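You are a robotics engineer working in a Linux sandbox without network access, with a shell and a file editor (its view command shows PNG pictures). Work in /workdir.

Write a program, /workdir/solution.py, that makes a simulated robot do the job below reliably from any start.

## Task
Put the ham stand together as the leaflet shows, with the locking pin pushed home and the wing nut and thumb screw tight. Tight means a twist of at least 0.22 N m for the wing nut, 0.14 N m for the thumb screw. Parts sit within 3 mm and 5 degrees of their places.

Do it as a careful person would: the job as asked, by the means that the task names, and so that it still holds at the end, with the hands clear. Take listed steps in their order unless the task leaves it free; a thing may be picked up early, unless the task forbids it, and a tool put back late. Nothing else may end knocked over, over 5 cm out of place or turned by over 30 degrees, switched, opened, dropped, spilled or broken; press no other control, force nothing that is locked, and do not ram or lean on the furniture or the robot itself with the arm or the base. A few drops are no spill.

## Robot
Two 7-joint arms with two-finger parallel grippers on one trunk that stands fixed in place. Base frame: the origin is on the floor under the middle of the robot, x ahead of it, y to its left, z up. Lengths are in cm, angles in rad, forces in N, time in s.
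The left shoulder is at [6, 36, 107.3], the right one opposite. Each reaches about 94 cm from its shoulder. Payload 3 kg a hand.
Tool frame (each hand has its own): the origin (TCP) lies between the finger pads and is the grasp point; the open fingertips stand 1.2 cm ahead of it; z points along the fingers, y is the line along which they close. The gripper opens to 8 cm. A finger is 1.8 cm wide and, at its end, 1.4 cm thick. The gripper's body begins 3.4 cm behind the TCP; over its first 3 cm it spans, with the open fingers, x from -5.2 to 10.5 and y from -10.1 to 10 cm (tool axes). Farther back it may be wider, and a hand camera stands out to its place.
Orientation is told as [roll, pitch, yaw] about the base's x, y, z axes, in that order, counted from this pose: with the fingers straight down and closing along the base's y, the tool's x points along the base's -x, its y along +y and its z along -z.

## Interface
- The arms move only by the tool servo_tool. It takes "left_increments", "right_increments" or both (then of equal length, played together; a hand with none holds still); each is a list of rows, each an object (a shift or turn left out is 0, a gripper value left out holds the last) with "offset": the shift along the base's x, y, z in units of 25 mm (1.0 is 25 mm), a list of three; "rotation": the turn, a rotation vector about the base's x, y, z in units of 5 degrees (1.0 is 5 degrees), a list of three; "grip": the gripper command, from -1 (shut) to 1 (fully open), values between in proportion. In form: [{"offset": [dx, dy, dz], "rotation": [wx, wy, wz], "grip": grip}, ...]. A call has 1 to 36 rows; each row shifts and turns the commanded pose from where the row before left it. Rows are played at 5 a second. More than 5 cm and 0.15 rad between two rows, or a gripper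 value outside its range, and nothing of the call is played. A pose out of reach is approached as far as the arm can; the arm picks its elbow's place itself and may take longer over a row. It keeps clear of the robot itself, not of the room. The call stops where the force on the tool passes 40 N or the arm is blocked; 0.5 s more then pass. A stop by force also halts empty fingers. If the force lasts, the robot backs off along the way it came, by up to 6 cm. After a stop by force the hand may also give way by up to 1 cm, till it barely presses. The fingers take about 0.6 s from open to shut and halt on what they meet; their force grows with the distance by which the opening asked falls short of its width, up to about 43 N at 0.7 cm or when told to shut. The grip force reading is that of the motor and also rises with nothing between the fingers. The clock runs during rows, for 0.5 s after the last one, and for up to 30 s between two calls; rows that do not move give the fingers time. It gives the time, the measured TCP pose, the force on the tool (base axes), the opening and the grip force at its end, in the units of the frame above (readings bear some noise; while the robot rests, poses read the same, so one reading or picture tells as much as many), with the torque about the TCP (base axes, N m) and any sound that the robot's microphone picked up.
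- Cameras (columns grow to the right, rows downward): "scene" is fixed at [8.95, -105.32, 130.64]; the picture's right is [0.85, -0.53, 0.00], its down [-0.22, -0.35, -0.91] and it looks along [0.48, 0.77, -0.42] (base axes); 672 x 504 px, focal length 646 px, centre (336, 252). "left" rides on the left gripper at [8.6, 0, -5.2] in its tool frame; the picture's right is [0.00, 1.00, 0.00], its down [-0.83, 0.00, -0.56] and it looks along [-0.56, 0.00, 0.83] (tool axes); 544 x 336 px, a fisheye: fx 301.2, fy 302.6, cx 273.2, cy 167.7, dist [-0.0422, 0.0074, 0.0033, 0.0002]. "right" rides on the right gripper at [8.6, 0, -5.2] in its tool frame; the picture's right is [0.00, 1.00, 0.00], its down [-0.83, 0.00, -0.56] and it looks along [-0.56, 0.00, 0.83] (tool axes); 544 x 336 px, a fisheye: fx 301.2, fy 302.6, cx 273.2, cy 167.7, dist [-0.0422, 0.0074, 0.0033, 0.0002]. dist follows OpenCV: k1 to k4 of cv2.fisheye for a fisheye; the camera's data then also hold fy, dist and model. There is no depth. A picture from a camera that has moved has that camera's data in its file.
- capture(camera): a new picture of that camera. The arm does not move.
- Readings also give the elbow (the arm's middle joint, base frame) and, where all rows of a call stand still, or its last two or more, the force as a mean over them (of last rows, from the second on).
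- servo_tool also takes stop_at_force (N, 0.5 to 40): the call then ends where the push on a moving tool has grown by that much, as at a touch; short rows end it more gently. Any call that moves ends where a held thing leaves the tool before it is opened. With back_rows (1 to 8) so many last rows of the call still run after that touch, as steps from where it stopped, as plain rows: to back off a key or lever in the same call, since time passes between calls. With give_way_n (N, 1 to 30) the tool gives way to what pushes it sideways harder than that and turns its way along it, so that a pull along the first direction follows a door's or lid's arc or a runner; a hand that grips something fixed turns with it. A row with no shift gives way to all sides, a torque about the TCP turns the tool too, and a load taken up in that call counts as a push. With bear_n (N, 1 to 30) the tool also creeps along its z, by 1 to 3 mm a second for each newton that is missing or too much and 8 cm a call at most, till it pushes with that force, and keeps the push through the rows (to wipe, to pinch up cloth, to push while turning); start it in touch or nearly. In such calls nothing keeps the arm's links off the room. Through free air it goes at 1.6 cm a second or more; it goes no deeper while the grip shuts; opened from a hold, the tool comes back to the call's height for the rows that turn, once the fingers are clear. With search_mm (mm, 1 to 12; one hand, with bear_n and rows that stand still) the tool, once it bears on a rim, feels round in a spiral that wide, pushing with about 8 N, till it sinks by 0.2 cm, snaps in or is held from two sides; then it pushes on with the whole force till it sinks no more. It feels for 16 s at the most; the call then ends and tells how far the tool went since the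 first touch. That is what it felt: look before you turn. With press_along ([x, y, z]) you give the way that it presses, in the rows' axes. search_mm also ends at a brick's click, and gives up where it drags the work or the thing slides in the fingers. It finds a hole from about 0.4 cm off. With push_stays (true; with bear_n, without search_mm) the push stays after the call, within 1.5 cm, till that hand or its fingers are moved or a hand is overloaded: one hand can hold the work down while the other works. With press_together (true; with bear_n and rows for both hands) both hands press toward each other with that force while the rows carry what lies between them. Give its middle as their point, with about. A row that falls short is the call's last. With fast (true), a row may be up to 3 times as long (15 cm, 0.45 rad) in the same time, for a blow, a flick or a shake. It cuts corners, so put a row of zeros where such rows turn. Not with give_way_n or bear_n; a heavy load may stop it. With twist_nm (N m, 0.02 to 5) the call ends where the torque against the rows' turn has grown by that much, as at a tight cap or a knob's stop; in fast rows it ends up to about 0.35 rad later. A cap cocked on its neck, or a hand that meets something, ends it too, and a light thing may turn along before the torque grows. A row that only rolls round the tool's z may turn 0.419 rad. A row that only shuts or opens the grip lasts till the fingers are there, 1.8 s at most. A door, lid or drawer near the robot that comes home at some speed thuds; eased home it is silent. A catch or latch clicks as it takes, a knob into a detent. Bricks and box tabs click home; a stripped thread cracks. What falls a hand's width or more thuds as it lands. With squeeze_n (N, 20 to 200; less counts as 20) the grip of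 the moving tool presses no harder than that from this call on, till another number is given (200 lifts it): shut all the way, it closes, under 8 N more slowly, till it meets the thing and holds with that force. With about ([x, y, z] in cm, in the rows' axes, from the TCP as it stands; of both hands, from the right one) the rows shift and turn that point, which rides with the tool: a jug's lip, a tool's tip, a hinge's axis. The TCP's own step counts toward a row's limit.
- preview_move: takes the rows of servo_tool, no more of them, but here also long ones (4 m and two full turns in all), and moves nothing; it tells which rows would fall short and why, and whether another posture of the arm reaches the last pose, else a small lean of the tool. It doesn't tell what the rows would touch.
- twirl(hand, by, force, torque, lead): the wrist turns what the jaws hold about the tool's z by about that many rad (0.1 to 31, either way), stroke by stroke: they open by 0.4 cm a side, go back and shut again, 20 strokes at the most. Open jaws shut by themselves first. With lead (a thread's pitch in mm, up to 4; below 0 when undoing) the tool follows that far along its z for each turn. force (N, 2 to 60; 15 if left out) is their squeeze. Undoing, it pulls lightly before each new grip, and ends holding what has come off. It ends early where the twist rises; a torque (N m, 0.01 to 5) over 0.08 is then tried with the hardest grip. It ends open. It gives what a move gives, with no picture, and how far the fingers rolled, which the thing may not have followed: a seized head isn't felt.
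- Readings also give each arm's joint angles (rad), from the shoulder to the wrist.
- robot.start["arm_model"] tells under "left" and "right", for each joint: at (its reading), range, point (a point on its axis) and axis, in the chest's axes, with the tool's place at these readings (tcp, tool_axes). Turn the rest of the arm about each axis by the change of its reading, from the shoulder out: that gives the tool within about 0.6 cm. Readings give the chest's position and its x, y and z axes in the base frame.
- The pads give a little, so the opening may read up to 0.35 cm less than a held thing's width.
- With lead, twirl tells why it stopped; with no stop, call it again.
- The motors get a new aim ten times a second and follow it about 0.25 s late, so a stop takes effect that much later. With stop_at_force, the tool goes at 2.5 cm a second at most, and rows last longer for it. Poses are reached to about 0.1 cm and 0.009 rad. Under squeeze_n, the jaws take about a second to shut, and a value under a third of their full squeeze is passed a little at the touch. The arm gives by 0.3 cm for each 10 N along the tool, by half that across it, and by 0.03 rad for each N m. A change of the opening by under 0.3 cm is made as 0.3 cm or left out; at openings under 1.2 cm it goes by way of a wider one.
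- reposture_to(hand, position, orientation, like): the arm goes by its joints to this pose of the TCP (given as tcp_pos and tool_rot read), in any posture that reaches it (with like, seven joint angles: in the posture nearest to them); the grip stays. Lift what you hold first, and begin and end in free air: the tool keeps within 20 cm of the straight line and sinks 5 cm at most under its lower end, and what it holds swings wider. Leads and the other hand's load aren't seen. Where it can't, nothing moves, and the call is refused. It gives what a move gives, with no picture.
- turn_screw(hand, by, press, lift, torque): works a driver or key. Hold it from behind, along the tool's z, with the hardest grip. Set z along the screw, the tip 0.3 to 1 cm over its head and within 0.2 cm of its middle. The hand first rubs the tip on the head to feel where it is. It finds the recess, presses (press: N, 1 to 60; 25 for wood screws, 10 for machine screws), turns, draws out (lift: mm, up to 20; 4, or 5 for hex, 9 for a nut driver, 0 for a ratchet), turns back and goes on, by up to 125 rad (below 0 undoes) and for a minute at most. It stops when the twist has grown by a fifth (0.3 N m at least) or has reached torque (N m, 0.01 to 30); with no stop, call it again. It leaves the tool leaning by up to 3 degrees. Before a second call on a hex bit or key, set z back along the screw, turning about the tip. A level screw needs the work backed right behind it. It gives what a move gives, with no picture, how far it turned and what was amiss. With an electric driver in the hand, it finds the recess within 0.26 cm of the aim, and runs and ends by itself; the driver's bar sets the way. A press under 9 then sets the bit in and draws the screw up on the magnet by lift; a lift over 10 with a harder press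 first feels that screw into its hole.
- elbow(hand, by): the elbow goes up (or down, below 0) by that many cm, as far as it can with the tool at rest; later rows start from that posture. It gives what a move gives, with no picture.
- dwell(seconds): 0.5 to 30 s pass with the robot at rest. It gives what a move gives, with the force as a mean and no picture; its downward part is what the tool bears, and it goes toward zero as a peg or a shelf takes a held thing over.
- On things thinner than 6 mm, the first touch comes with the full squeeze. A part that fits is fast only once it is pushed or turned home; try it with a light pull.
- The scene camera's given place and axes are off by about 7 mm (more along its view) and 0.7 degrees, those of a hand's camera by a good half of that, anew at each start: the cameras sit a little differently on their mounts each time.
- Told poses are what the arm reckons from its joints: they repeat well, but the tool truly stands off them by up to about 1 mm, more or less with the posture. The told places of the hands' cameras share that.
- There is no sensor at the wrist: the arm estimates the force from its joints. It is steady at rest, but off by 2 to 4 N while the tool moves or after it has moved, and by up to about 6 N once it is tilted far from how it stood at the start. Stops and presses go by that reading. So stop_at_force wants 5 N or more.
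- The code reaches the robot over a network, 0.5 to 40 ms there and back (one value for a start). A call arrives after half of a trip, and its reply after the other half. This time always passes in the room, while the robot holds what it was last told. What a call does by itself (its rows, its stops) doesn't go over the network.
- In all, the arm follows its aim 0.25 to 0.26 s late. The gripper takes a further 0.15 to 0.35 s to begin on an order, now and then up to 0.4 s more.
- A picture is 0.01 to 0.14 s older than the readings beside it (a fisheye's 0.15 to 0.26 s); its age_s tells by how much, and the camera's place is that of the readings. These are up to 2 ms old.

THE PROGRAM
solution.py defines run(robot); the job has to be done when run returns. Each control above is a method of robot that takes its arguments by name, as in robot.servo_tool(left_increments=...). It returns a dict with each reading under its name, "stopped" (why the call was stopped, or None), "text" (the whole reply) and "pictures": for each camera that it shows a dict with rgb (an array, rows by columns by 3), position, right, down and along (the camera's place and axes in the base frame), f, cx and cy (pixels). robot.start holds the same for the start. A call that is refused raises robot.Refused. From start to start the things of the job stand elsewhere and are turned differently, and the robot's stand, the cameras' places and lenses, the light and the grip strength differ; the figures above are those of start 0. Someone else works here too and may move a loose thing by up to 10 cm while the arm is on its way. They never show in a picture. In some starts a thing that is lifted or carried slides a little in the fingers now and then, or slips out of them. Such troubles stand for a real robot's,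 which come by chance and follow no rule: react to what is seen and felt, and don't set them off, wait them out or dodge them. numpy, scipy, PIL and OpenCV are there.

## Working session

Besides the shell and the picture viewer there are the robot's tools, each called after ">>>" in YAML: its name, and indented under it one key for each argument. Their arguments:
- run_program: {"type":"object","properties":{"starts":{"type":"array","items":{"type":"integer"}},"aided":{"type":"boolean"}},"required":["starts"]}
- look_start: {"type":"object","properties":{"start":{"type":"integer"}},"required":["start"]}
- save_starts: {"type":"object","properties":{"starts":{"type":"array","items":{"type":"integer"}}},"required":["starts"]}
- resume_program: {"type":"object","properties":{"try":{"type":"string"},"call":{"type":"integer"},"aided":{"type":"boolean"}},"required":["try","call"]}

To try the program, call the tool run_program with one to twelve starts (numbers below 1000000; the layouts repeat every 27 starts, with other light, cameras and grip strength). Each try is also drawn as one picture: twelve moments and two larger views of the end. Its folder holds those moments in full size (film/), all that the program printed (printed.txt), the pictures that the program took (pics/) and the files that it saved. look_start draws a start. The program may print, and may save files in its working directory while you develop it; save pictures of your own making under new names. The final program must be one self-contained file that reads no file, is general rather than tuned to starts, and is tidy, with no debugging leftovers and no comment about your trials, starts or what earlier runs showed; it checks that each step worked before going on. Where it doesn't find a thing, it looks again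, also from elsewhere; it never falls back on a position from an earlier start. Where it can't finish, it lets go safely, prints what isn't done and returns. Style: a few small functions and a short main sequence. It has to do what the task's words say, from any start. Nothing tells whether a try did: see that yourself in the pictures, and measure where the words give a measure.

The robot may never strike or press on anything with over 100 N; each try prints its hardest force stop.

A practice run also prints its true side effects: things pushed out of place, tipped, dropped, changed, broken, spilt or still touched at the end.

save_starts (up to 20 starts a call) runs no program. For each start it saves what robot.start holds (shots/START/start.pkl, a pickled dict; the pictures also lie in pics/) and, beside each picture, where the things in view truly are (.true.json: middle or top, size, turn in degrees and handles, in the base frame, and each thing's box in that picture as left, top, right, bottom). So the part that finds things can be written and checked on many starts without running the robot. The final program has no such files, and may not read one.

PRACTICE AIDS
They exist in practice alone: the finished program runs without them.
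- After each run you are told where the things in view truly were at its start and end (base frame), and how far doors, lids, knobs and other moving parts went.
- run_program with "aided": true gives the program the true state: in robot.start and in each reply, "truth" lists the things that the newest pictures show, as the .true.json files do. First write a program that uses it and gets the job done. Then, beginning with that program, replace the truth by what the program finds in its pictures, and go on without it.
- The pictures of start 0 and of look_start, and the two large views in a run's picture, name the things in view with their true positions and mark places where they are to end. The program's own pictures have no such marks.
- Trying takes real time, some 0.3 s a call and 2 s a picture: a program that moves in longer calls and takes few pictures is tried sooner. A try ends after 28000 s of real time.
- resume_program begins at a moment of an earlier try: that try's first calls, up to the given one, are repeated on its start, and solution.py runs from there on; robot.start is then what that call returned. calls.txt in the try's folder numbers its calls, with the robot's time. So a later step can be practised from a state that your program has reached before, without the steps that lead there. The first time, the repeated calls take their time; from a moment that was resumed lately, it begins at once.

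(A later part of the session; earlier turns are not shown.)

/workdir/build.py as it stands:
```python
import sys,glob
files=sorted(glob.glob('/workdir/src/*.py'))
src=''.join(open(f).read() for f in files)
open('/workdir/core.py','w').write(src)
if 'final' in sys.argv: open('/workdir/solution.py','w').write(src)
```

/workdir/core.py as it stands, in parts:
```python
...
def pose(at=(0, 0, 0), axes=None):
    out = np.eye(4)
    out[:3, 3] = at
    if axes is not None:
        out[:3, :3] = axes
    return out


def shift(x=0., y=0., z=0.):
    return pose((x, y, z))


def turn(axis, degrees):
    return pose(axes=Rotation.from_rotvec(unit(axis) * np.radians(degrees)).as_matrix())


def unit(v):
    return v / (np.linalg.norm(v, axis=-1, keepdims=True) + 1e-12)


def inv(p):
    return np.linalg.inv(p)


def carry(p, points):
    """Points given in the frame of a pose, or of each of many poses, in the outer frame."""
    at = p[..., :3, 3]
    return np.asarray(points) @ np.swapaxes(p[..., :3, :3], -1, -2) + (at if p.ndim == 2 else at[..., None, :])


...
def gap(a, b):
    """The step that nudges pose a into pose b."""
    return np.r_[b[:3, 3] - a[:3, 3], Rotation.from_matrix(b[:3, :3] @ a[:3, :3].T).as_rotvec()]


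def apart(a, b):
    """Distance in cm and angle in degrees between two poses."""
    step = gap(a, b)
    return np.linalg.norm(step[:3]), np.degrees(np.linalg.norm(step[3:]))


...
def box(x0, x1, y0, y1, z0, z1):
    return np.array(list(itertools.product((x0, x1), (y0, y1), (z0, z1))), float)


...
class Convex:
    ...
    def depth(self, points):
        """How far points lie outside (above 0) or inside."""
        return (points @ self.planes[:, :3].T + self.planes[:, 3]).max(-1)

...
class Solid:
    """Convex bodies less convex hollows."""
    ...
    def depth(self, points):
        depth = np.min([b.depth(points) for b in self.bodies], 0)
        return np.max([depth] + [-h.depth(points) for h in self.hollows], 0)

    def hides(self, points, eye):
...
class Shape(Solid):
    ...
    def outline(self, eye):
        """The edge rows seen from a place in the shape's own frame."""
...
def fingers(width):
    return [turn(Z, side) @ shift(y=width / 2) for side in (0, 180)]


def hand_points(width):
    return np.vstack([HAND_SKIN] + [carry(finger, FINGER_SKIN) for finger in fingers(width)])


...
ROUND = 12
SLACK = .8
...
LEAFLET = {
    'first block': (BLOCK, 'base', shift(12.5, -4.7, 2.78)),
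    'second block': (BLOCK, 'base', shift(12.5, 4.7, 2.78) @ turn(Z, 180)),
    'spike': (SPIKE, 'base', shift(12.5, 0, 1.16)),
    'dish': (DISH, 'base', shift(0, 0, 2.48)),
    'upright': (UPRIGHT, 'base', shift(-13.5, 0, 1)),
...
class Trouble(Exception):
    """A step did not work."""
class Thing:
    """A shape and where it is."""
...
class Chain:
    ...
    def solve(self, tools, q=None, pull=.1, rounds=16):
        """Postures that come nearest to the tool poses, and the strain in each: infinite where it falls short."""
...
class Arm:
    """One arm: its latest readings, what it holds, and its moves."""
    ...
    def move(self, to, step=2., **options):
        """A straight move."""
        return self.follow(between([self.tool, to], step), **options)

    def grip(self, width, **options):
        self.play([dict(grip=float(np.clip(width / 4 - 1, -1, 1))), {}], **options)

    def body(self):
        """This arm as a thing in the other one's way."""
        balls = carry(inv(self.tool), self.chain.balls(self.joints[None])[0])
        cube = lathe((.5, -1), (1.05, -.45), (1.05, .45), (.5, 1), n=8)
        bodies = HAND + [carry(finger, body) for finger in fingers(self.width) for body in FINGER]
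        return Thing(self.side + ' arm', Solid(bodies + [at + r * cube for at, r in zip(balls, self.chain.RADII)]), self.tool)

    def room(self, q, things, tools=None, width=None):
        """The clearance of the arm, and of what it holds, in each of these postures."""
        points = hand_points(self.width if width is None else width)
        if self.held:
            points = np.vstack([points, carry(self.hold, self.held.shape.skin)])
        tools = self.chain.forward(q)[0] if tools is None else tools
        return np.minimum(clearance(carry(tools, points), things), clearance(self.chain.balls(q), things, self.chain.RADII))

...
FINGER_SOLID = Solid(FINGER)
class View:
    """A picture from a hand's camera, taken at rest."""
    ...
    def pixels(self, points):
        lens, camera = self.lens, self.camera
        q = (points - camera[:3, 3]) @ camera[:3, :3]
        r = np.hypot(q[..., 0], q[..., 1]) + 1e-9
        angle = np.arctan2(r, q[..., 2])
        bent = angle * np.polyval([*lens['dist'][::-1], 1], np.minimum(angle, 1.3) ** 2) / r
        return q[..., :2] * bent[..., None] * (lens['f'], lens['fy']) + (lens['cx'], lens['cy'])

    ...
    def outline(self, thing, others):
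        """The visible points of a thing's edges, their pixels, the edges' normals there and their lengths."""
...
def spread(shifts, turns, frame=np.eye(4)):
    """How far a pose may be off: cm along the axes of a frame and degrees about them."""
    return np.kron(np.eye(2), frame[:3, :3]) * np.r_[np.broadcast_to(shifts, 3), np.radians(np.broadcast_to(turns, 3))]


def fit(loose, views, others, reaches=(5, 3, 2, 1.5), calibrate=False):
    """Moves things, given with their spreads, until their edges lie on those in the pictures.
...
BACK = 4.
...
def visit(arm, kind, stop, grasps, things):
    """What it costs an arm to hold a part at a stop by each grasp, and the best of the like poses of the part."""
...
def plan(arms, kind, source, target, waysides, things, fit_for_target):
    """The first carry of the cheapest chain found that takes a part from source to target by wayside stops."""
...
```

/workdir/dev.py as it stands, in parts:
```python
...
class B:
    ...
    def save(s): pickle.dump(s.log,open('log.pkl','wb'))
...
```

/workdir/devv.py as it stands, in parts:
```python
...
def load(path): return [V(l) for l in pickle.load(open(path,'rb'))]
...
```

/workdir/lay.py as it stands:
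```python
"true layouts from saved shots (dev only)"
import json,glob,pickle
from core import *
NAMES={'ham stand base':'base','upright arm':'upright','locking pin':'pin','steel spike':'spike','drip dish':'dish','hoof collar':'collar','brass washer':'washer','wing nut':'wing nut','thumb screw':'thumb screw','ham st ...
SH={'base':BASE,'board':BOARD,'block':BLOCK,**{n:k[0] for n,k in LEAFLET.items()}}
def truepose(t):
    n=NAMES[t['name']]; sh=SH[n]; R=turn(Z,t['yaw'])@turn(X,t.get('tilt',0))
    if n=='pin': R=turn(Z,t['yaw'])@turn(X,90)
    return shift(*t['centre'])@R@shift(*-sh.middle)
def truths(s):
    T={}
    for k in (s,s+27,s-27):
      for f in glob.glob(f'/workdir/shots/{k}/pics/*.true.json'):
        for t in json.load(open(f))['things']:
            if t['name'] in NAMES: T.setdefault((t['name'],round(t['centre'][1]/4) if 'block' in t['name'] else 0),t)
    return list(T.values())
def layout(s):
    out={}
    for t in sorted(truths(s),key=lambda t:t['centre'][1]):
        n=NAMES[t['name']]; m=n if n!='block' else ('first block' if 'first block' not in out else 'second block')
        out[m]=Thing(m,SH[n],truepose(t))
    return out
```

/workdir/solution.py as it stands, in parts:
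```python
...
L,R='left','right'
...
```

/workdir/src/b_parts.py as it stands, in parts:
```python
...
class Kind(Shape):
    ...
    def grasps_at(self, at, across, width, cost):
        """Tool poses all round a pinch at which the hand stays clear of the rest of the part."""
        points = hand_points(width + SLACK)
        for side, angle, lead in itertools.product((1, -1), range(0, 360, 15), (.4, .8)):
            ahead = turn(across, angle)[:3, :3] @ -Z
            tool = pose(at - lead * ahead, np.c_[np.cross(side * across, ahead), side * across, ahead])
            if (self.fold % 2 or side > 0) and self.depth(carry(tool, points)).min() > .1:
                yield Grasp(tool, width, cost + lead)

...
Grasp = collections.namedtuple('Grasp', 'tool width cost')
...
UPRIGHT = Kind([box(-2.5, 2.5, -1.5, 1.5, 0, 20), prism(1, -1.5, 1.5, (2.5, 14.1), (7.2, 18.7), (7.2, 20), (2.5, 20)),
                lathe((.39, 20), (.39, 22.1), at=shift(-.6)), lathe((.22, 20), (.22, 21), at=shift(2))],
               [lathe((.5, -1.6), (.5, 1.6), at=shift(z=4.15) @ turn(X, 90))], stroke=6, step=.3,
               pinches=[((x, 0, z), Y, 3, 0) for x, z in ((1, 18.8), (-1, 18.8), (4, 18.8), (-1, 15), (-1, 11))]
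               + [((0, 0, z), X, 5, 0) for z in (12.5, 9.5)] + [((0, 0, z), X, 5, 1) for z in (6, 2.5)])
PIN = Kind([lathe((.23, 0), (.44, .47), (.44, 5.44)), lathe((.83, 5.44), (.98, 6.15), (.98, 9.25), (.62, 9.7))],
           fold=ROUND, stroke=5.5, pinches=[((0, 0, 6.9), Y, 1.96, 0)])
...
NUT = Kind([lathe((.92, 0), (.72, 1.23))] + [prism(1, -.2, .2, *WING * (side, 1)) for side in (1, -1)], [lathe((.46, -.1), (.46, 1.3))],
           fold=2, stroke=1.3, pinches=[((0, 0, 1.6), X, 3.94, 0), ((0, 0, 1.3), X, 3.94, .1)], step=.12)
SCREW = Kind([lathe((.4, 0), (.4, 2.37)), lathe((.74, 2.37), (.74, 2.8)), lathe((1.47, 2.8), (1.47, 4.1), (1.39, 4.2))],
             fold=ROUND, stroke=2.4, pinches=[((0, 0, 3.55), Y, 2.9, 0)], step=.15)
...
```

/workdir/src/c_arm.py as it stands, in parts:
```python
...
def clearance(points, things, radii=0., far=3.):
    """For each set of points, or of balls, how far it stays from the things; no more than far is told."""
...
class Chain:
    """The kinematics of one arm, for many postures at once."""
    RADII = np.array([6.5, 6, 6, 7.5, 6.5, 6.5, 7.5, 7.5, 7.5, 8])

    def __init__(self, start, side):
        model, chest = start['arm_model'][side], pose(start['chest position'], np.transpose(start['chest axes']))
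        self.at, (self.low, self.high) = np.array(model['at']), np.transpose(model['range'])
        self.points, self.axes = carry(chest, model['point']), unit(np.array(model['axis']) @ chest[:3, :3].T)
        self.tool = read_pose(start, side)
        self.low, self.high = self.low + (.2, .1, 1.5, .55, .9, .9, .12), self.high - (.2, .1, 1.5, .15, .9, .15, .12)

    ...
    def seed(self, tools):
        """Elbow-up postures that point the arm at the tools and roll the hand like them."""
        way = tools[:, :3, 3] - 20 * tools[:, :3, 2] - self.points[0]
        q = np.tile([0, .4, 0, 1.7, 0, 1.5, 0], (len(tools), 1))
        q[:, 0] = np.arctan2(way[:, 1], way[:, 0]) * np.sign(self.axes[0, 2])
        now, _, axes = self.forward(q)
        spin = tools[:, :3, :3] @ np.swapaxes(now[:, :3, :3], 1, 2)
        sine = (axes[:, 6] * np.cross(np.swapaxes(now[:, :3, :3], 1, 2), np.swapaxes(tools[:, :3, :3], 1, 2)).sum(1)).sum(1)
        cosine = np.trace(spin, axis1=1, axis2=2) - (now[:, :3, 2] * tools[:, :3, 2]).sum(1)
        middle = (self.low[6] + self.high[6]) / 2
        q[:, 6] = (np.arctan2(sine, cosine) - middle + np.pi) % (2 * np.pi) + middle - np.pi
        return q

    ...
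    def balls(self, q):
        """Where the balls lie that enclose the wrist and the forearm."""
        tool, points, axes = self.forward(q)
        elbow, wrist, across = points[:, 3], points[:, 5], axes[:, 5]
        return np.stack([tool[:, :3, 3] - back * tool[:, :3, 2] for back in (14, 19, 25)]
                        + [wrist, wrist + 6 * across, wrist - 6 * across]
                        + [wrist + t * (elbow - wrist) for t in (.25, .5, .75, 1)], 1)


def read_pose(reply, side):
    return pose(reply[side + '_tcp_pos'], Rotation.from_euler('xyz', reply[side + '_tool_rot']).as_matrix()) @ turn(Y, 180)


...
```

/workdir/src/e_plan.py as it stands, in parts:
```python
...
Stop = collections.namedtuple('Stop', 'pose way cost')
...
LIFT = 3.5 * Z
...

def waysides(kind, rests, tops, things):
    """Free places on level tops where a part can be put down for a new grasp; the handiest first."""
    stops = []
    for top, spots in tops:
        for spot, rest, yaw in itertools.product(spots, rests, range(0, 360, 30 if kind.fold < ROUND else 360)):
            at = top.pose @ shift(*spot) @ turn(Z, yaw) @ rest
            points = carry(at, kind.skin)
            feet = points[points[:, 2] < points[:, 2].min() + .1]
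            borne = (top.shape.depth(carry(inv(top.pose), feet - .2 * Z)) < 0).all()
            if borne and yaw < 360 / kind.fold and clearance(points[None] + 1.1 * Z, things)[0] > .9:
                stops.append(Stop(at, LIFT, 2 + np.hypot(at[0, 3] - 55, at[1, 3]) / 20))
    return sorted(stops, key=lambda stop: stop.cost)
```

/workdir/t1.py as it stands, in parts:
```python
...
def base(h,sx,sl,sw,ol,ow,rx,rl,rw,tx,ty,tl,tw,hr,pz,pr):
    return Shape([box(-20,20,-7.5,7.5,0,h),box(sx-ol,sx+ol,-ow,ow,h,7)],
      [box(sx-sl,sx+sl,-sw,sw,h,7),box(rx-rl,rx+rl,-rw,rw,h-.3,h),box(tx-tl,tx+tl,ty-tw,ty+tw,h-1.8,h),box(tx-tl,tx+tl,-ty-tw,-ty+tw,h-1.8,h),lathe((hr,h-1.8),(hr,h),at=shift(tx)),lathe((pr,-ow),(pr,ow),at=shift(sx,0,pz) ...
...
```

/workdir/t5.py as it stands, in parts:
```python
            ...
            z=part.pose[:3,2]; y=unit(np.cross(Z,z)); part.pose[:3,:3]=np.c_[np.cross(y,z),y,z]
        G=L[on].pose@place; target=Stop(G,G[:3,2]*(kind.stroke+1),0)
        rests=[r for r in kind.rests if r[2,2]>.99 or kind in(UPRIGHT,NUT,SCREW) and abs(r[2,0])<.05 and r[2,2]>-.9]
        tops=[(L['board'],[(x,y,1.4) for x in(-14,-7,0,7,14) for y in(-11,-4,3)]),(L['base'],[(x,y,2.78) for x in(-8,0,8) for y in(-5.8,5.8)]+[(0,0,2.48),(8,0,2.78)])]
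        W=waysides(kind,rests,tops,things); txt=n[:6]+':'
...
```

View /tmp/a.png

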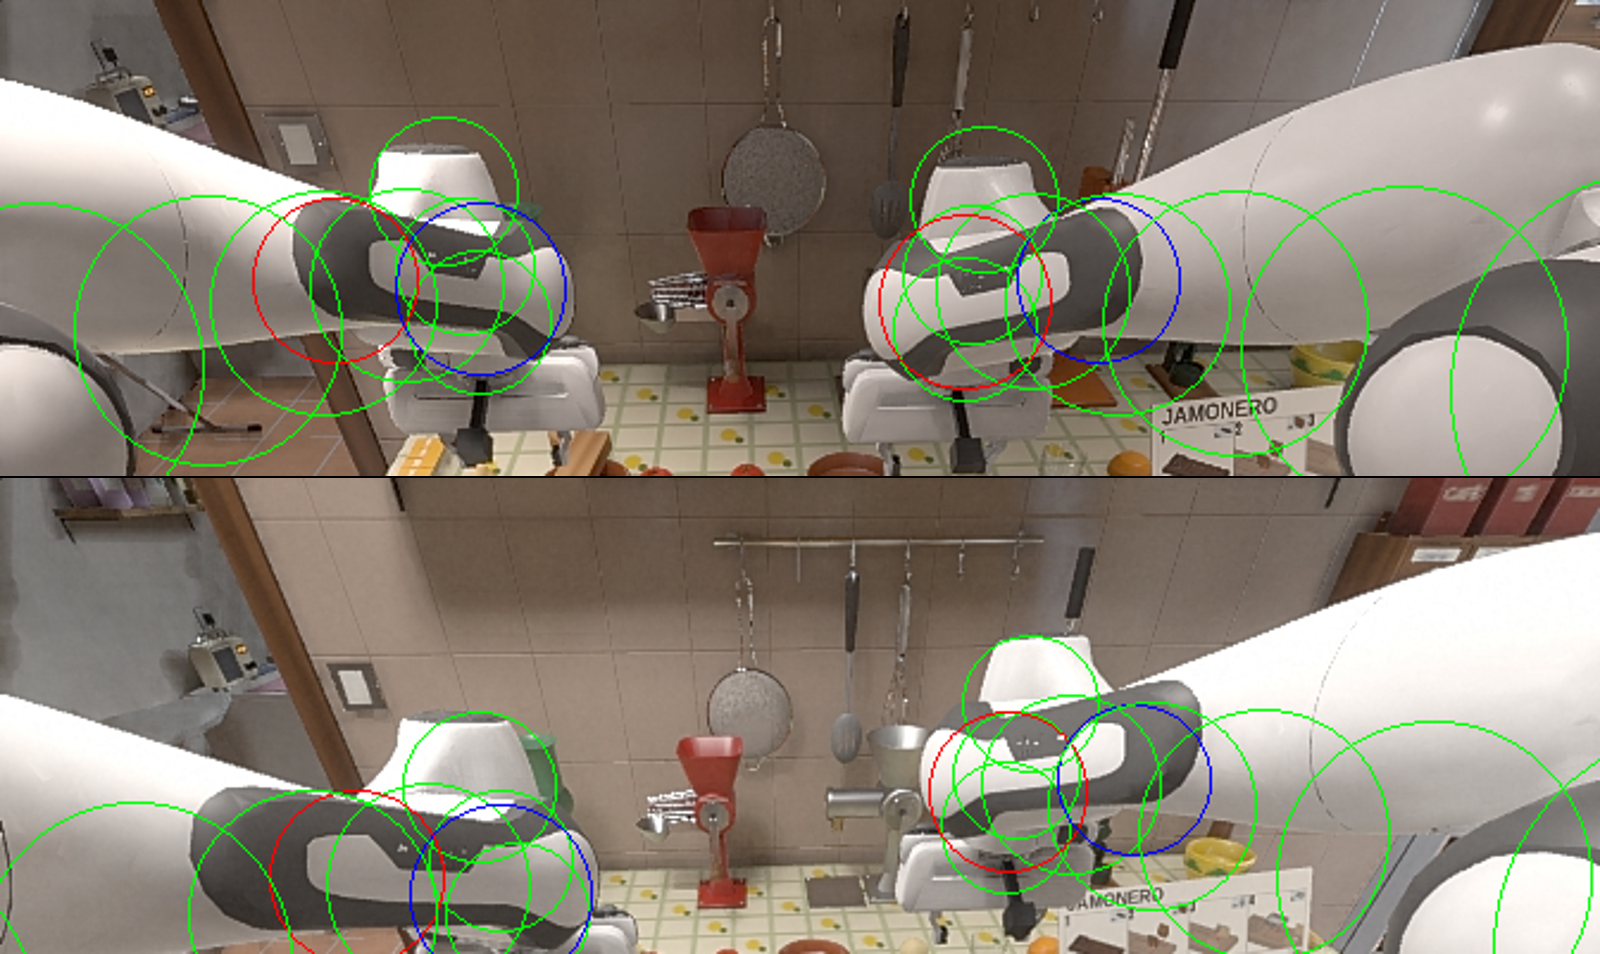

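```bash
cd /workdir; python - <<'E'
s=open('src/c_arm.py').read()
s=s.replace("RADII = np.array([6.5, 6, 6, 7.5, 6.5, 6.5, 7.5, 7.5, 7.5, 8])","RADII = np.array([6.5, 5.5, 5.5, 6.5, 6.2, 6.5, 6.8, 6.8, 8.5])")
s=s.replace("""        elbow, wrist, across = points[:, 3], points[:, 5], axes[:, 5]
        return np.stack([tool[:, :3, 3] - back * tool[:, :3, 2] for back in (14, 19, 25)]
                        + [wrist, wrist + 6 * across, wrist - 6 * across]
                        + [wrist + t * (elbow - wrist) for t in (.25, .5, .75, 1)], 1)
""","""        forearm = [points[:, 5] + self.mirror * (inward * axes[:, 5] - back * axes[:, 4])
                   for back, inward in ((0, 0), (0, 7.5), (9, 6.5), (19, 2), (28, 0))]
        return np.stack([tool[:, :3, 3] - back * tool[:, :3, 2] for back in (14, 19, 25)] + forearm + [points[:, 3]], 1)
""")
s=s.replace("        self.tool = read_pose(start, side)\n","        self.tool, self.mirror = read_pose(start, side), np.sign(self.axes[0, 2])\n")
s=s.replace("* np.sign(self.axes[0, 2])\n        now","* self.mirror\n        now")
open('src/c_arm.py','w').write(s)
s=open('src/b_parts.py').read()
s=s.replace("(.4, .8))","(.4, .7, .95))")
s=s.replace("Grasp(tool, width, cost + lead)","Grasp(tool, width, cost + 2 * lead ** 2)")
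s=s.replace("pinches=[((0, 0, 1.6), X, 3.94, 0), ((0, 0, 1.3), X, 3.94, .1)]","pinches=[((0, 0, 1.6), X, 3.94, 0), ((0, 0, 1.35), X, 3.94, .1)]")
open('src/b_parts.py','w').write(s)
s=open('src/e_plan.py').read()
old=s[s.index('def waysides'):]
new='''def waysides(kind, rests, tops, things):
    """Free places on level tops where a part can be put down for a new grasp; the handiest first."""
    stops = []
    for top, spots in tops:
        for spot, rest in itertools.product(spots, rests):
            for yaw in range(0, 360 // kind.fold if rest[2, 2] > .99 else 360, 30):
                at = top.pose @ shift(*spot) @ turn(Z, yaw) @ rest
                points = carry(at, kind.skin)
                feet = carry(inv(top.pose), points[points[:, 2] < points[:, 2].min() + .1]) - spot
                borne = feet[top.shape.depth(feet + spot - .2 * Z) < 0]
                steady = len(borne) == len(feet) or len(borne) > 2 and (borne.min(0)[:2] < -1.2).all() and (borne.max(0)[:2] > 1.2).all()
                if steady and clearance(points[None] + .7 * Z, things)[0] > .6:
                    stops.append(Stop(at, LIFT, 2 + np.hypot(at[0, 3] - 55, at[1, 3]) / 20))
    return sorted(stops, key=lambda stop: stop.cost)
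'''
s=s.replace(old,new)
open('src/e_plan.py','w').write(s)
s=open('t5.py').read()
s=s.replace("G=L[on].pose@place; target","G=L[on].pose@place\n        if kind is NUT: G=G@shift(z=1.25)@turn(Z,90)\n        target")
s=s.replace("if r[2,2]>.99 or kind in(UPRIGHT,NUT,SCREW) and","if r[2,2]>.99 and kind is not PIN or kind in(UPRIGHT,NUT,SCREW,PIN) and")
s=s.replace("+[(0,0,2.48),(8,0,2.78)]","+[(0,0,2.48),(8,0,2.78),(-13.5,0,7),(-18,5.5,2.78),(-18,-5.5,2.78)]")
open('t5.py','w').write(s)
E
python build.py; export OMP_NUM_THREADS=1; (timeout 570 python t5.py 0 1 3 5 7 9 11 13 15 17 21 23 25 > /tmp/o1 2>&1 &) ; timeout 570 python t5.py 2 4 8 10 12 19 14 16 18 20 22 24 26 6 > /tmp/o2 2>&1; sleep 20; cat /tmp/o1 /tmp/o2
```

```text
0 22s first :l15/15(3) second:l0/0(3)r0/0(1) spike:r0/0(4) dish:l0/0(3) uprigh:l0/0(1) pin:r30/30(6) collar:l0/0(1) washer:r0/0(3) wing n:FAIL thumb :l0/0(1)
1 9s first :r0/0(3) second:r15/15(1) spike:r0/0(3) dish:r0/0(3) uprigh:r45/45(2) pin:l30/30(6) collar:r0/0(1) washer:r0/0(3) wing n:FAIL thumb :r0/0(1)
3 8s first :r30/30(5) second:l15/15(3)r0/0(1) spike:r0/0(3) dish:r15/15(4) uprigh:l45/45(2) pin:l30/30(6) collar:r15/15(1) washer:r0/0(3) wing n:FAIL thumb :r0/0(1)
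5 25s first :FAIL second:l0/0(3)r15/15(3) spike:r0/0(3) dish:r15/15(4) uprigh:l15/15(1) pin:l30/30(6) collar:r30/30(2) washer:r0/0(3) wing n:FAIL thumb :r0/0(1)
7 11s first :r15/15(5)r0/0(1) second:l15/15(3)r15/15(3) spike:r0/0(3) dish:r0/0(3) uprigh:l0/0(3)r15/15(1) pin:l30/30(6) collar:r15/15(1) washer:r0/0(3) wing n:FAIL thumb :r0/0(1)
9 10s first :r15/15(5)r0/0(1) second:l15/15(3)r0/0(1) spike:r0/0(3) dish:r30/30(8) uprigh:l45/45(2) pin:l30/30(6) collar:l0/0(3)r0/0(1) washer:r0/0(3) wing n:r0/0(1) thumb :r0/0(1)
11 18s first :r30/30(5) second:l0/0(3)r0/0(1) spike:r0/0(3) dish:r15/15(6) uprigh:l15/15(2) pin:r30/30(6) collar:r30/30(1) washer:r0/0(3) wing n:FAIL thumb :r0/0(1)
13 31s first :l15/15(3) second:FAIL spike:r0/0(4) dish:l0/0(3) uprigh:l0/0(1) pin:r30/30(5) collar:l0/0(1) washer:r0/0(3) wing n:FAIL thumb :r0/0(1)
15 24s first :r30/30(6) second:l15/15(3)r0/0(1) spike:r0/0(3) dish:r15/15(4) uprigh:l30/30(2) pin:l30/30(6) collar:r15/15(1) washer:r0/0(3) wing n:FAIL thumb :r0/0(1)
17 23s first :l30/30(4) second:l0/0(3)r0/0(1) spike:r0/0(3) dish:l0/0(4) uprigh:l0/0(1) pin:r30/30(5) collar:l15/15(1) washer:r0/0(3) wing n:FAIL thumb :r0/0(2)
21 21s first :l30/30(4) second:l0/0(3)r0/0(1) spike:r15/15(5) dish:l0/0(4) uprigh:l0/0(1) pin:r30/30(5) collar:l15/15(1) washer:r0/0(3) wing n:FAIL thumb :r0/0(1)
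23 19s first :l15/15(6)r0/0(1) second:l15/15(3)r0/0(1) spike:r15/15(6) dish:l0/0(5)r0/0(2) uprigh:FAIL pin:r30/30(5) collar:l15/15(2) washer:r0/0(3) wing n:l0/0(4)r0/0(2) thumb :r0/0(1)
25 31s first :r0/0(3) second:l15/15(1) spike:r0/0(3) dish:r0/0(2) uprigh:r60/60(3) pin:FAIL collar:r0/0(1) washer:r0/0(3) wing n:FAIL thumb :r0/0(1)
2 18s first :l0/0(3) second:l15/15(3) spike:l0/0(3) dish:l0/0(4) uprigh:l0/0(5)r0/0(1) pin:FAIL collar:r15/15(2) washer:r0/0(3) wing n:FAIL thumb :r0/0(1)
4 26s first :l0/0(3) second:l0/0(1) spike:l0/0(3) dish:l0/0(3) uprigh:l15/15(1) pin:FAIL collar:l15/15(1) washer:r0/0(3) wing n:FAIL thumb :r0/0(1)
8 15s first :l0/0(5)r0/0(1) second:FAIL spike:r0/0(3) dish:r15/15(6) uprigh:l15/15(1) pin:r30/30(6) collar:r30/30(1) washer:r0/0(3) wing n:FAIL thumb :l36/36(5)r69/0(4)
10 11s first :l0/0(5)r0/0(2) second:l0/0(3)r0/0(2) spike:r15/15(5) dish:l30/30(6) uprigh:l15/15(1) pin:r30/30(5) collar:l15/15(1) washer:r0/0(3) wing n:l0/0(1) thumb :r44/60(8)r0/0(1)
12 35s first :FAIL second:FAIL spike:r15/15(6) dish:l0/0(5)r0/0(2) uprigh:FAIL pin:r30/30(5) collar:l15/15(3) washer:r0/0(3) wing n:FAIL thumb :r0/0(1)
19 44s first :l15/15(6)r0/0(1) second:l15/15(3)r0/0(1) spike:r15/15(6) dish:l0/0(6)r0/0(2) uprigh:FAIL pin:r30/30(5) collar:l30/30(3) washer:r15/15(6) wing n:FAIL thumb :FAIL
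14 15s first :r15/15(5)r45/45(3) second:r30/30(2) spike:r0/0(3) dish:r0/0(3) uprigh:l15/15(1) pin:l30/30(5) collar:r15/15(1) washer:r0/0(3) wing n:FAIL thumb :r36/75(10)r0/0(1)
16 23s first :l15/15(5)r0/0(1) second:l0/0(3)r0/0(1) spike:r0/0(3) dish:r15/15(6) uprigh:l15/15(1) pin:r30/30(6) collar:r30/30(1) washer:r0/0(3) wing n:FAIL thumb :r0/0(1)
18 11s first :r0/0(3) second:r15/15(2) spike:r0/0(3) dish:r0/0(3) uprigh:l15/15(1) pin:r30/41(7) collar:r0/0(1) washer:r0/0(3) wing n:FAIL thumb :r0/0(1)
20 10s first :r0/0(3) second:r15/15(1) spike:r0/0(3) dish:r0/0(4) uprigh:l15/15(1) pin:l30/30(5) collar:r15/15(1) washer:r0/0(3) wing n:FAIL thumb :r0/0(1)
22 18s first :l0/0(3) second:l0/0(1) spike:l0/0(3) dish:l0/0(3) uprigh:l45/45(3) pin:FAIL collar:l0/0(3)r0/0(1) washer:r0/0(3) wing n:FAIL thumb :r0/0(1)
24 11s first :l45/45(6) second:FAIL spike:r0/0(3) dish:r15/15(4) uprigh:l0/0(1) pin:r30/41(7) collar:r15/15(1) washer:r0/0(3) wing n:r0/0(1) thumb :r0/0(2)
26 26s first :r15/15(6)r15/15(2) second:l15/15(4)r0/0(1) spike:r0/0(3) dish:r0/0(3) uprigh:l45/45(3) pin:l30/30(5) collar:r15/15(1) washer:r0/0(3) wing n:FAIL thumb :FAIL
6 32s first :l15/15(5)r0/0(1) second:l0/0(3)r0/0(1) spike:r0/0(3) dish:r30/30(7) uprigh:l15/15(5)l0/90(5)r0/0(1) pin:r30/30(6) collar:l30/30(1) washer:r0/0(3) wing n:FAIL thumb :r0/0(1)
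```

```bash
cd /workdir; cat > src/f_job.py <<'E'


# ---------------------------------------------------------------- the work

TABLE = 80.
DOWN = turn(Y, 180)
SQUEEZE = 40


def on_top(thing, cm=.3, degrees=3.):
    return spread((cm, cm, .05), (.3, .3, degrees))


def in_hand(arm, loose=1.):
    return spread((.15 * loose, .03, .1 * loose), (.5, 3 * loose, 1), arm.tool)


class Bench:
    """The two arms and all that is known to stand before them."""

    def __init__(self, robot):
        self.arms = [Arm(robot, side) for side in ('left', 'right')]
        self.things, self.done = {}, []

    def other(self, arm):
        return self.arms[arm is self.arms[0]]

    def fences(self, part=None):
        """The table, and the room to keep out of behind and beside the board and the base."""
        board, back = self.things['board'].pose, 14.7
        if part:
            back = max(back, carry(inv(board) @ part.pose, part.shape.corners)[:, 1].max() + 1.5)
        return [Thing('fence', Solid([body]), board) for body in (
            box(-80, 120, -15, 80, -10, 0), box(-60, 100, back, 80, 0, 6.6), box(-60, 100, 40, 80, 0, 50),
            box(-60, -24, -12, 80, 0, 21), box(65, 120, -12, 80, 0, 28))]

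    def obstacles(self, arm=None, part=None):
        """All that is in an arm's way, but for the part it works on."""
        things = [thing for thing in self.things.values() if thing is not part and not (arm and thing is arm.held)]
        return things + self.fences(part or arm and arm.held) + ([self.other(arm).body()] if arm else [])

    def travel(self, arm, to):
        arm.travel(to, self.obstacles(arm))

    def park(self, arm):
        rest = shift(40, -45 * arm.chain.mirror, 114) @ DOWN
        if apart(arm.tool, rest)[0] > 2:
            self.travel(arm, rest)

    def measure(self, loose, views, **options):
        """Fits things to pictures; what a hand holds is known anew by that."""
        scores = fit(loose, views, self.things.values(), **options)
        for arm in self.arms:
            if arm.held in loose:
                arm.hold = inv(arm.tool) @ arm.held.pose
        return scores

    def look(self, arm, point, distance, unlike=()):
        """Takes a picture of a point from a free place, turned unlike some earlier pictures."""
        turns = np.array([turn(Z, yaw) @ turn(Y, -pitch) @ DOWN for yaw in range(0, 360, 20) for pitch in (-30, -15, 0, 15, 30)])
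        tools = np.array([shift(*point - carry(at @ arm.mount, (0, -.1 * distance, distance))) @ at for at in turns])
        q, costs = arm.chain.solve(tools)
        things = self.obstacles(arm)
        eyes = (tools @ arm.mount)[:, :3, 3]
        costs += .3 * abs(q - arm.joints).sum(1) + 3 * (1 - unit(eyes - point)[:, 2])
        for view in unlike:
            costs += 3 * np.exp(-(np.array([apart(view.tool, at)[1] for at in tools]) / 50) ** 2)
        costs[arm.room(q, things, tools) < 1.5] = np.inf
        for k in np.argsort(costs)[:np.isfinite(costs).sum()]:
            if not any(thing.shape.hides(carry(inv(thing.pose), [point + 3 * unit(eyes[k] - point)]), carry(inv(thing.pose), eyes[k]))[0]
                       for thing in things):
                arm.travel(tools[k], things)
                return View(arm)
        raise Trouble('the %s arm finds no place to look from' % arm.side)


def opening(arm, tool, width, things):
    """The widest useful opening of the jaws that is clear at a tool pose."""
    for slack in (2., 1.4):
        if width + slack <= 8 and clearance(carry(tool, hand_points(width + slack))[None], things)[0] > .3:
            return width + slack
    return min(8, width + SLACK)


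def pick(bench, leg, part):
    """Takes a part by the grasp of a leg and lifts it."""
    arm, grasp, things = leg.arm, leg.grasp, bench.obstacles(leg.arm, part)
    bench.park(bench.other(arm))
    part.pose = visit(arm, part.shape, leg.source, [grasp], things)[1][0]
    arm.grip(opening(arm, part.pose @ grasp.tool, grasp.width, things + [part]))
    arm.travel(part.pose @ grasp.tool @ shift(z=-BACK), bench.obstacles(arm, part) + [part])
    before = part.pose
    score = bench.measure({part: on_top(part)}, [View(arm)], reaches=(8, 5, 3, 2, 1.5))
    print(' pick', part.name, arm.side, score.round(2), gap(before, part.pose).round(2))
    arm.move(part.pose @ grasp.tool @ shift(z=-BACK / 2))
    stopped = arm.move(part.pose @ grasp.tool, step=.5, stop_at_force=10)
    arm.grip(0, squeeze_n=SQUEEZE)
    if abs(arm.width + .08 - grasp.width) > .25:
        print(' width', arm.width, stopped)
        arm.grip(grasp.width + SLACK)
        arm.move(arm.tool @ shift(z=-BACK))
        raise Trouble('the jaws missed the ' + part.name)
    arm.held, arm.hold = part, inv(arm.tool) @ part.pose
    arm.hold[1, 3] -= (arm.hold @ grasp.tool)[1, 3]
    stopped = arm.move(shift(*LIFT) @ arm.tool, step=.7)
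    before = arm.hold
    score = bench.measure({part: in_hand(arm)}, [View(arm)], reaches=(8, 5, 3, 2, 1.5))
    print(' held', stopped, arm.width, score.round(2), gap(before, arm.hold).round(3))


def release(bench, arm):
    """Opens the jaws and draws the hand back."""
    part = arm.held
    arm.held = None
    arm.grip(opening(arm, arm.tool, arm.width + .1, bench.obstacles(arm)))
    arm.move(arm.tool @ shift(z=-BACK), step=1)


def put_down(bench, leg):
    """Stands the held part at a wayside stop."""
    arm, part = leg.arm, leg.arm.held
    to = visit(arm, part.shape, leg.target, [leg.grasp], bench.obstacles(arm))[1][0]
    bench.travel(arm, shift(*LIFT) @ to @ inv(arm.hold))
    before = arm.hold
    score = bench.measure({part: in_hand(arm)}, [View(arm)])
    print(' down', score.round(2), gap(before, arm.hold).round(3))
    arm.move(shift(z=.5) @ to @ inv(arm.hold))
    stopped = arm.move(shift(z=-.1) @ to @ inv(arm.hold), step=.15, stop_at_force=6)
    print(' stood', stopped, gap(to, part.pose).round(2), arm.force)
    release(bench, arm)
    part.pose = to


def hover(bench, leg, receiver, over=.5):
    """Brings the held part over its place, and tells that place."""
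    arm, part = leg.arm, leg.arm.held
    place = inv(receiver.pose) @ visit(arm, part.shape, leg.target, [leg.grasp], bench.obstacles(arm))[1][0]
    bench.travel(arm, shift(*leg.target.way) @ receiver.pose @ place @ inv(arm.hold))
    for _ in range(2):
        before = arm.hold, receiver.pose
        loose = on_top(receiver, .2, 1) if receiver.name == 'base' else spread((.2, .2, .1), .7)
        scores = bench.measure({part: in_hand(arm, .5), receiver: loose}, [View(arm)])
        print(' hover', scores.round(2), gap(before[0], arm.hold).round(3), gap(before[1], receiver.pose).round(3))
        arm.move(receiver.pose @ place @ shift(z=part.shape.stroke + over) @ inv(arm.hold), step=.5)
    return receiver.pose @ place
E
cat > harness.py <<'E'
"dev only: logging, snapshots and truth seeds"
import sys,os,pickle,io,time,traceback,glob
sys.path.insert(0,'/workdir')
import core
from core import *
from lay import NAMES,SH,truepose,layout
np.set_printoptions(precision=3,suppress=True,linewidth=200)
SHAPES={k:v for k,v in vars(core).items() if isinstance(v,Solid)}
class Robot:
    def __init__(s,r): s.r=r; s.start=r.start; s.Refused=r.Refused; s.n=0; s.truth={}; s.texts=[]; s.up(r.start)
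    def up(s,r):
        for t in r.get('truth',[]) or []: s.truth[t['name'],round(t['centre'][1]/4) if 'block' in t['name'] else 0]=t
        s.last=r
    def __getattr__(s,k):
        f=getattr(s.r,k)
        def g(**kw):
            r=f(**kw); s.n+=1; s.up(r)
            ex=[l for l in r['text'].split('\n') if l.strip() and not l.startswith(('left_','right_','chest','clock'))]
            if ex and k not in('capture','preview_move'): print('   [%d %s] %s'%(s.n,k,' | '.join(ex)[:400]))
            return r
        return g
def dumps(o):
    f=io.BytesIO(); p=pickle.Pickler(f); ids={id(v):k for k,v in SHAPES.items()}
    p.persistent_id=lambda x:'robot' if isinstance(x,Robot) else ids.get(id(x)); p.dump(o); return f.getvalue()
def loads(b,robot=None):
    u=pickle.Unpickler(io.BytesIO(b)); u.persistent_load=lambda k:robot if k=='robot' else SHAPES[k]; return u.load()
LOG=[]; CUR={}
_init=View.__init__
def init(s,arm):
    _init(s,arm); b=CUR.get('bench')
    LOG.append(dict(n=arm.robot.n,side=arm.side,lens=s.lens,tool=s.tool,width=arm.width,mount=arm.mount,held=arm.held and arm.held.name,tag=CUR.get('tag'),things={k:t.pose for k,t in b.things.items()} if b else {},truth=list(arm.robot.truth.values())))
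    s.log=LOG[-1]
View.__init__=init
_fit=core.fit
def fit2(loose,views,others,**kw):
    r=_fit(loose,views,others,**kw)
    for v in views:
        if hasattr(v,'log'): v.log.setdefault('fits',{}).update({t.name:(t.pose,float(x)) for t,x in zip(loose,r)}); v.log['mount']=v.arm.mount
    return r
core.fit=fit2
def snap(robot,o,tag=''):
    open('snap%d.pkl'%robot.n,'wb').write(dumps(o)); print('== snap',robot.n,tag)
def unsnap(robot,run,n):
    robot.n=n; return loads(open(glob.glob('/workdir/runs/%s*/snap%d.pkl'%(run,n))[0],'rb').read(),robot)
def main(go):
    def run(robot):
        t=time.time()
        try: go(Robot(robot))
        except Exception: print(traceback.format_exc()[-900:])
        finally: pickle.dump(LOG,open('log.pkl','wb')); print('real %.0fs'%(time.time()-t))
    return run
def seed(bench,s):
    bench.things=layout(s%27)
    for t in bench.things.values():
        if getattr(t.shape,'fold',1)==ROUND and abs(t.pose[2,2])<.95:
            z=t.pose[:3,2]; y=unit(np.cross(Z,z)); t.pose[:3,:3]=np.c_[np.cross(y,z),y,z]
def whichstart(): return int(os.getcwd().split('start')[-1].split('_')[0])
class Offline(View):
    def __init__(s,l,arm=None):
        s.lens,s.tool,s.error,s.log=l['lens'],l['tool'],np.zeros(6),l
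        s.arm=arm or type('A',(),dict(mount=l['mount'],side=l['side']))()
        s.blinds=[Thing('finger',FINGER_SOLID,s.tool@f) for f in fingers(l['width'])]
        s.image=cv2.GaussianBlur(255*(s.lens['rgb'].astype(np.float32)/255)**1.5,(0,0),.7); s.size=np.array(s.image.shape[1::-1])
def things_of(l,fitted=True):
    T={k:Thing(k,SH[k],p) for k,p in l['things'].items()}
    if fitted:
        for k,(p,_) in l.get('fits',{}).items():
            if k in SH: T[k]=Thing(k,SH[k],p)
    return T
def picture(v,things,others=(),size=520,crop=None,gamma=.7,pad=15,label='',dots=True):
    from PIL import Image,ImageDraw
    uv=[v.outline(t,others)[1] for t in things]; lo,hi=np.zeros(2,int),v.size
    if crop is not None:
        c=np.vstack([v.pixels(carry(t.pose,t.shape.corners)) if isinstance(t,Thing) else v.pixels(np.array(t)) for t in crop]); lo=np.clip(c.min(0)-pad,0,v.size-20).astype(int); hi=np.clip(c.max(0)+pad,lo+20,v.size).astype(int)
    k=size/max(hi-lo); a=(255*(v.lens['rgb'][lo[1]:hi[1],lo[0]:hi[0]]/255.)**gamma).astype(np.uint8)
    im=Image.fromarray(a).resize((int((hi[0]-lo[0])*k),int((hi[1]-lo[1])*k)),Image.BICUBIC); d=ImageDraw.Draw(im)
    if dots:
      for u,col in zip(uv,itertools.cycle([(0,255,0),(255,0,255),(0,255,255),(255,255,0)])):
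        for x,y in (u-lo+.5)*k: d.rectangle([x-.5,y-.5,x+.5,y+.5],fill=col)
    d.text((2,2),label,fill=(255,0,0)); return im
def tile(ims,f='/tmp/a.png',width=1600):
    from PIL import Image
    x=y=h=0; pos=[]
    for im in ims:
        if x+im.width>width: x=0;y+=h+2;h=0
        pos.append((x,y)); x+=im.width+2; h=max(h,im.height)
    W=Image.new('RGB',(width,y+h))
    for im,p in zip(ims,pos): W.paste(im,p)
    W.save(f)
def getlog(run): return pickle.load(open(glob.glob('/workdir/runs/%s*/log.pkl'%run)[0],'rb'))
E
cat > exp.py <<'E'
from harness import *
def calibrate(bench):
    T=bench.things; views=[]
    for arm,names in zip(bench.arms,(('board',)*4,('base',)*4)):
        arm.grip(8); bench.park(bench.other(arm)); mine=[]
        for n in names: mine.append(bench.look(arm,carry(T[n].pose,(0,0,2)),27,mine))
        views+=mine
    before=[a.mount for a in bench.arms]; b0=T['base'].pose
    sc=bench.measure({T[n]:spread((.5,.5,.02),(.05,.05,2)) for n in('base','board')},views,reaches=(14,10,7,5,3,2,1.5,1.5),calibrate=True)
    print('cal',sc,[gap(m,a.mount) for m,a in zip(before,bench.arms)],gap(b0,T['base'].pose))
def stops(bench,part,things):
    kind=part.shape; T=bench.things
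    rests=[r for r in kind.rests if r[2,2]>.99 and kind is not PIN or kind in(UPRIGHT,NUT,SCREW,PIN) and abs(r[2,0])<.05 and r[2,2]>-.9]
    tops=[(T['board'],[(x,y,1.4) for x in(-14,-7,0,7,14) for y in(-11,-4,3)]),(T['base'],[(x,y,2.78) for x in(-8,0,8) for y in(-5.8,5.8)]+[(0,0,2.48),(8,0,2.78),(-13.5,0,7),(-18,5.5,2.78),(-18,-5.5,2.78)])]
    return waysides(kind,rests,tops,things)
def bring(bench,name,over=.5):
    CUR['tag']=name
    kind,on,place=LEAFLET[name]; part=bench.things[name]; G=bench.things[on].pose@place
    if kind is NUT: G=G@turn(Z,90)
    target=Stop(G,G[:3,2]*(kind.stroke+1.2),0)
    while True:
        things=bench.obstacles(None,part)
        leg=plan(bench.arms,kind,Stop(part.pose,LIFT,0),target,stops(bench,part,things),things,lambda g: kind not in(NUT,SCREW) or g.tool[2,2]<-.99)
        pick(bench,leg,part)
        if leg.target is target: break
        put_down(bench,leg)
    return leg.arm,hover(bench,leg,bench.things[on],over)
def simple(bench,name):
    arm,goal=bring(bench,name); part=arm.held
    st=arm.move(goal@shift(z=-.1)@inv(arm.hold),step=.3,stop_at_force=7)
    print(' seat',name,st,gap(goal,part.pose),arm.force)
    View(arm); release(bench,arm)
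    part.pose=goal; sc=bench.measure({part:spread(.2,2)},[View(arm)]); print(' after',sc,gap(goal,part.pose)); snap(arm.robot,bench,name)
E
cat > solution.py <<'E'
import sys; sys.path.insert(0,'/workdir')
from exp import *
@main
def run(robot):
    bench=Bench(robot); CUR['bench']=bench; seed(bench,whichstart()); calibrate(bench); snap(robot,bench)
    for n in ('first block','second block','spike','dish','upright'): simple(bench,n)
E
python build.py; python -c "import solution"
```

```text
(no output)
```

>>> run_program:
  starts: [10]
  aided: true

```text
start 10: the program ran to its end; ended at 132 s after 73 calls; force stops 0; side effects: none; picture: runs/008_start10/film.png
truly, at the start (base frame, cm): ham stand base middle [72.8, -15.0, 83.5], turned -91.0 degrees; upright arm middle [80.0, 37.1, 92.4], turned -90.0 degrees; locking pin middle [65.7, 22.0, 83.2], turned -90.0 degrees; cradle block middle [81.4, 22.5, 83.6], turned -90.0 degrees; cradle block middle [81.4, 14.5, 83.6], turned -90.0 degrees; steel spike middle [74.5, 12.5, 82.9], turned -90.0 degrees; drip dish middle [63.7, 37.5, 82.4], turned -90.0 degrees; hoof collar middle [72.0, 31.5, 85.3], turned -90.0 degrees; brass washer middle [63.5, 16.2, 82.4], turned -90.0 degrees; wing nut middle [63.0, 27.5, 82.5], turned 0.0 degrees; thumb screw middle [58.0, 7.9, 81.5], turned -147.0 degrees; ham stand parts board middle [71.5, 27.0, 81.7], turned -90.0 degrees; coffee pot middle [69.0, 58.0, 90.0], turned -40.0 degrees
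truly, at the end (base frame, cm): ham stand base middle [72.8, -15.0, 83.5], turned -91.0 degrees; upright arm middle [80.0, 37.1, 92.4], turned -90.0 degrees; locking pin middle [65.7, 22.0, 83.2], turned -90.0 degrees; cradle block middle [81.4, 22.5, 83.6], turned -90.0 degrees; cradle block middle [68.1, -27.5, 84.3], turned -90.0 degrees; steel spike middle [74.5, 12.5, 82.9], turned -90.0 degrees; drip dish middle [63.7, 37.5, 82.4], turned -90.0 degrees; hoof collar middle [72.0, 31.5, 85.3], turned -90.0 degrees; brass washer middle [63.5, 16.2, 82.4], turned -90.0 degrees; wing nut middle [63.0, 27.5, 82.5], turned 0.0 degrees; thumb screw middle [58.0, 7.9, 81.5], turned -147.0 degrees; coffee pot middle [69.0, 58.0, 90.0], turned -40.0 degrees; leaflet middle [69.5, -58.6, 93.3], turned -89.0 degrees
rvo_tool] right joints allow a turn about the tool's z of: [4.363, -1.92]
   [55 servo_tool] right joints allow a turn about the tool's z of: [4.363, -1.92]
 held None 6.0 [0.41] [-0.022  0.032 -0.041  0.002 -0.003 -0.   ]
   [58 servo_tool] right joints allow a turn about the tool's z of: [2.443, -4.363]
 hover [0.49 0.35] [ 0.017  0.001 -0.02  -0.001 -0.001 -0.001] [ 0.022  0.087 -0.059 -0.003  0.006  0.   ]
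   [61 servo_tool] right joints allow a turn about the tool's z of: [2.443, -4.363]
 hover [0.54 0.36] [0.052 0.005 0.037 0.001 0.018 0.001] [ 0.045 -0.002  0.002  0.002 -0.002  0.   ]
   [64 servo_tool] right joints allow a turn about the tool's z of: [2.443, -4.363]
   [65 servo_tool] right joints allow a turn about the tool's z of: [2.443, -4.363] | stopped in row 5 (right hand): the force on the tool changed by as much as was asked; the commanded pose now lies on the row's line, as far along as the tool got
 seat first block stopped in row 5 (right hand): the force on the tool changed by as much as was asked; the commanded pose now lies on the row's line, as far along as the tool got [-0.075  0.041  1.525 -0.001  0.001 -0.002] [ 1.4  1.2 -2.2]
   [68 servo_tool] right joints allow a turn about the tool's z of: [2.443, -4.363]
   [69 servo_tool] right joints allow a turn about the tool's z of: [2.443, -4.363]
 after [0.516] [-0.035 -0.02   0.172 -0.001 -0.005  0.003]
== snap 71 first block
   [72 servo_tool] right joints allow a turn about the tool's z of: [3.316, -4.363]
   [73 servo_tool] left joints allow a turn about the tool's z of: [4.363, -3.316]
','spike','dish','upright'): simple(bench,n)
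                                                                      ~~~~~~^^^^^^^^^
  File "/workdir/exp.py", line 29, in simple
    arm,goal=bring(bench,name); part=arm.held
             ~~~~~^^^^^^^^^^^^
  File "/workdir/exp.py", line 24, in bring
    pick(bench,leg,part)
    ~~~~^^^^^^^^^^^^^^^^
  File "/workdir/core.py", line 790, in pick
    arm.travel(part.pose @ grasp.tool @ shift(z=-BACK), bench.obstacles(arm, part) + [part])
    ~~~~~~~~~~^^^^^^^^^^^^^^^^^^^^^^^^^^^^^^^^^^^^^^^^^^^^^^^^^^^^^^^^^^^^^^^^^^^^^^^^^^^^^^
  File "/workdir/core.py", line 470, in travel
    tools = self.chain.forward(self.route(to, end, things))[0]
                               ~~~~~~~~~~^^^^^^^^^^^^^^^^^
  File "/workdir/core.py", line 462, in route
    raise Trouble('the %s arm finds no free way' % self.side)
core.Trouble: the left arm finds no free way

real 140s
```

```bash
cd /workdir; sed -i "s/if l.strip() and not l.startswith(('left_','right_','chest','clock'))/if l.strip() and 'joints allow' not in l and not l.startswith(('left_','right_','chest','clock'))/" harness.py; grep -v "joints allow a turn about the tool's z of: \[[-0-9., ]*\]$" runs/008*/printed.txt | cut -c1-250 | head -30; wc -l core.py
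cat > v1.py <<'E'
from harness import *
L=getlog(sys.argv[1]); ims=[]; size=int(sys.argv[3]) if len(sys.argv)>3 else 530
for i in eval(sys.argv[2]):
    l=L[i]; v=Offline(l); T=things_of(l); f=[T[k] for k in l.get('fits',{}) if k in T]
    crop=[t for t in f if t.name not in('base','board','upright')] if len(sys.argv)>4 else None
    ims.append(picture(v,f,T.values(),size,crop or None,pad=int(sys.argv[4]) if len(sys.argv)>4 else 0,label='%d n%d %s %s'%(i%len(L),l['n'],l['side'],l['tag'])))
tile(ims); print(len(L))
E
python v1.py 008 "[0,2,5,7,8,9,10,13,14]"
```

```text
cal [0.527 0.605] [array([-0.4  ,  0.406,  0.147,  0.004,  0.001,  0.002]), array([-0.076,  0.479,  0.455,  0.007, -0.01 , -0.003])] [ 0.007 -0.075  0.009  0.     0.     0.01 ]
== snap 28 
 pick first block left [0.49] [-0.05 -0.16 -0.    0.   -0.    0.  ]
 held None 5.92 [0.36] [ 0.017  0.043 -0.029 -0.    -0.01   0.001]
 down [0.34] [ 0.059  0.006 -0.002 -0.001  0.012 -0.002]
 stood None [ 0.08 -0.04  0.04 -0.   -0.    0.  ] [-0.5 -0.3  4. ]
 pick first block right [0.57] [ 0.14 -0.05 -0.01  0.    0.    0.01]
 held None 6.0 [0.41] [-0.022  0.032 -0.041  0.002 -0.003 -0.   ]
 hover [0.49 0.35] [ 0.017  0.001 -0.02  -0.001 -0.001 -0.001] [ 0.022  0.087 -0.059 -0.003  0.006  0.   ]
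 hover [0.54 0.36] [0.052 0.005 0.037 0.001 0.018 0.001] [ 0.045 -0.002  0.002  0.002 -0.002  0.   ]
   [65 servo_tool] right joints allow a turn about the tool's z of: [2.443, -4.363] | stopped in row 5 (right hand): the force on the tool changed by as much as was asked; the commanded pose now lies on the row's line, as far along as the tool got
 seat first block stopped in row 5 (right hand): the force on the tool changed by as much as was asked; the commanded pose now lies on the row's line, as far along as the tool got [-0.075  0.041  1.525 -0.001  0.001 -0.002] [ 1.4  1.2 -2.2]
 after [0.516] [-0.035 -0.02   0.172 -0.001 -0.005  0.003]
== snap 71 first block
','spike','dish','upright'): simple(bench,n)
                                                                      ~~~~~~^^^^^^^^^
  File "/workdir/exp.py", line 29, in simple
    arm,goal=bring(bench,name); part=arm.held
             ~~~~~^^^^^^^^^^^^
  File "/workdir/exp.py", line 24, in bring
    pick(bench,leg,part)
    ~~~~^^^^^^^^^^^^^^^^
  File "/workdir/core.py", line 790, in pick
    arm.travel(part.pose @ grasp.tool @ shift(z=-BACK), bench.obstacles(arm, part) + [part])
    ~~~~~~~~~~^^^^^^^^^^^^^^^^^^^^^^^^^^^^^^^^^^^^^^^^^^^^^^^^^^^^^^^^^^^^^^^^^^^^^^^^^^^^^^
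  File "/workdir/core.py", line 470, in travel
    tools = self.chain.forward(self.route(to, end, things))[0]
                               ~~~~~~~~~~^^^^^^^^^^^^^^^^^
  File "/workdir/core.py", line 462, in route
    raise Trouble('the %s arm finds no free way' % self.side)
844 core.py
17
```

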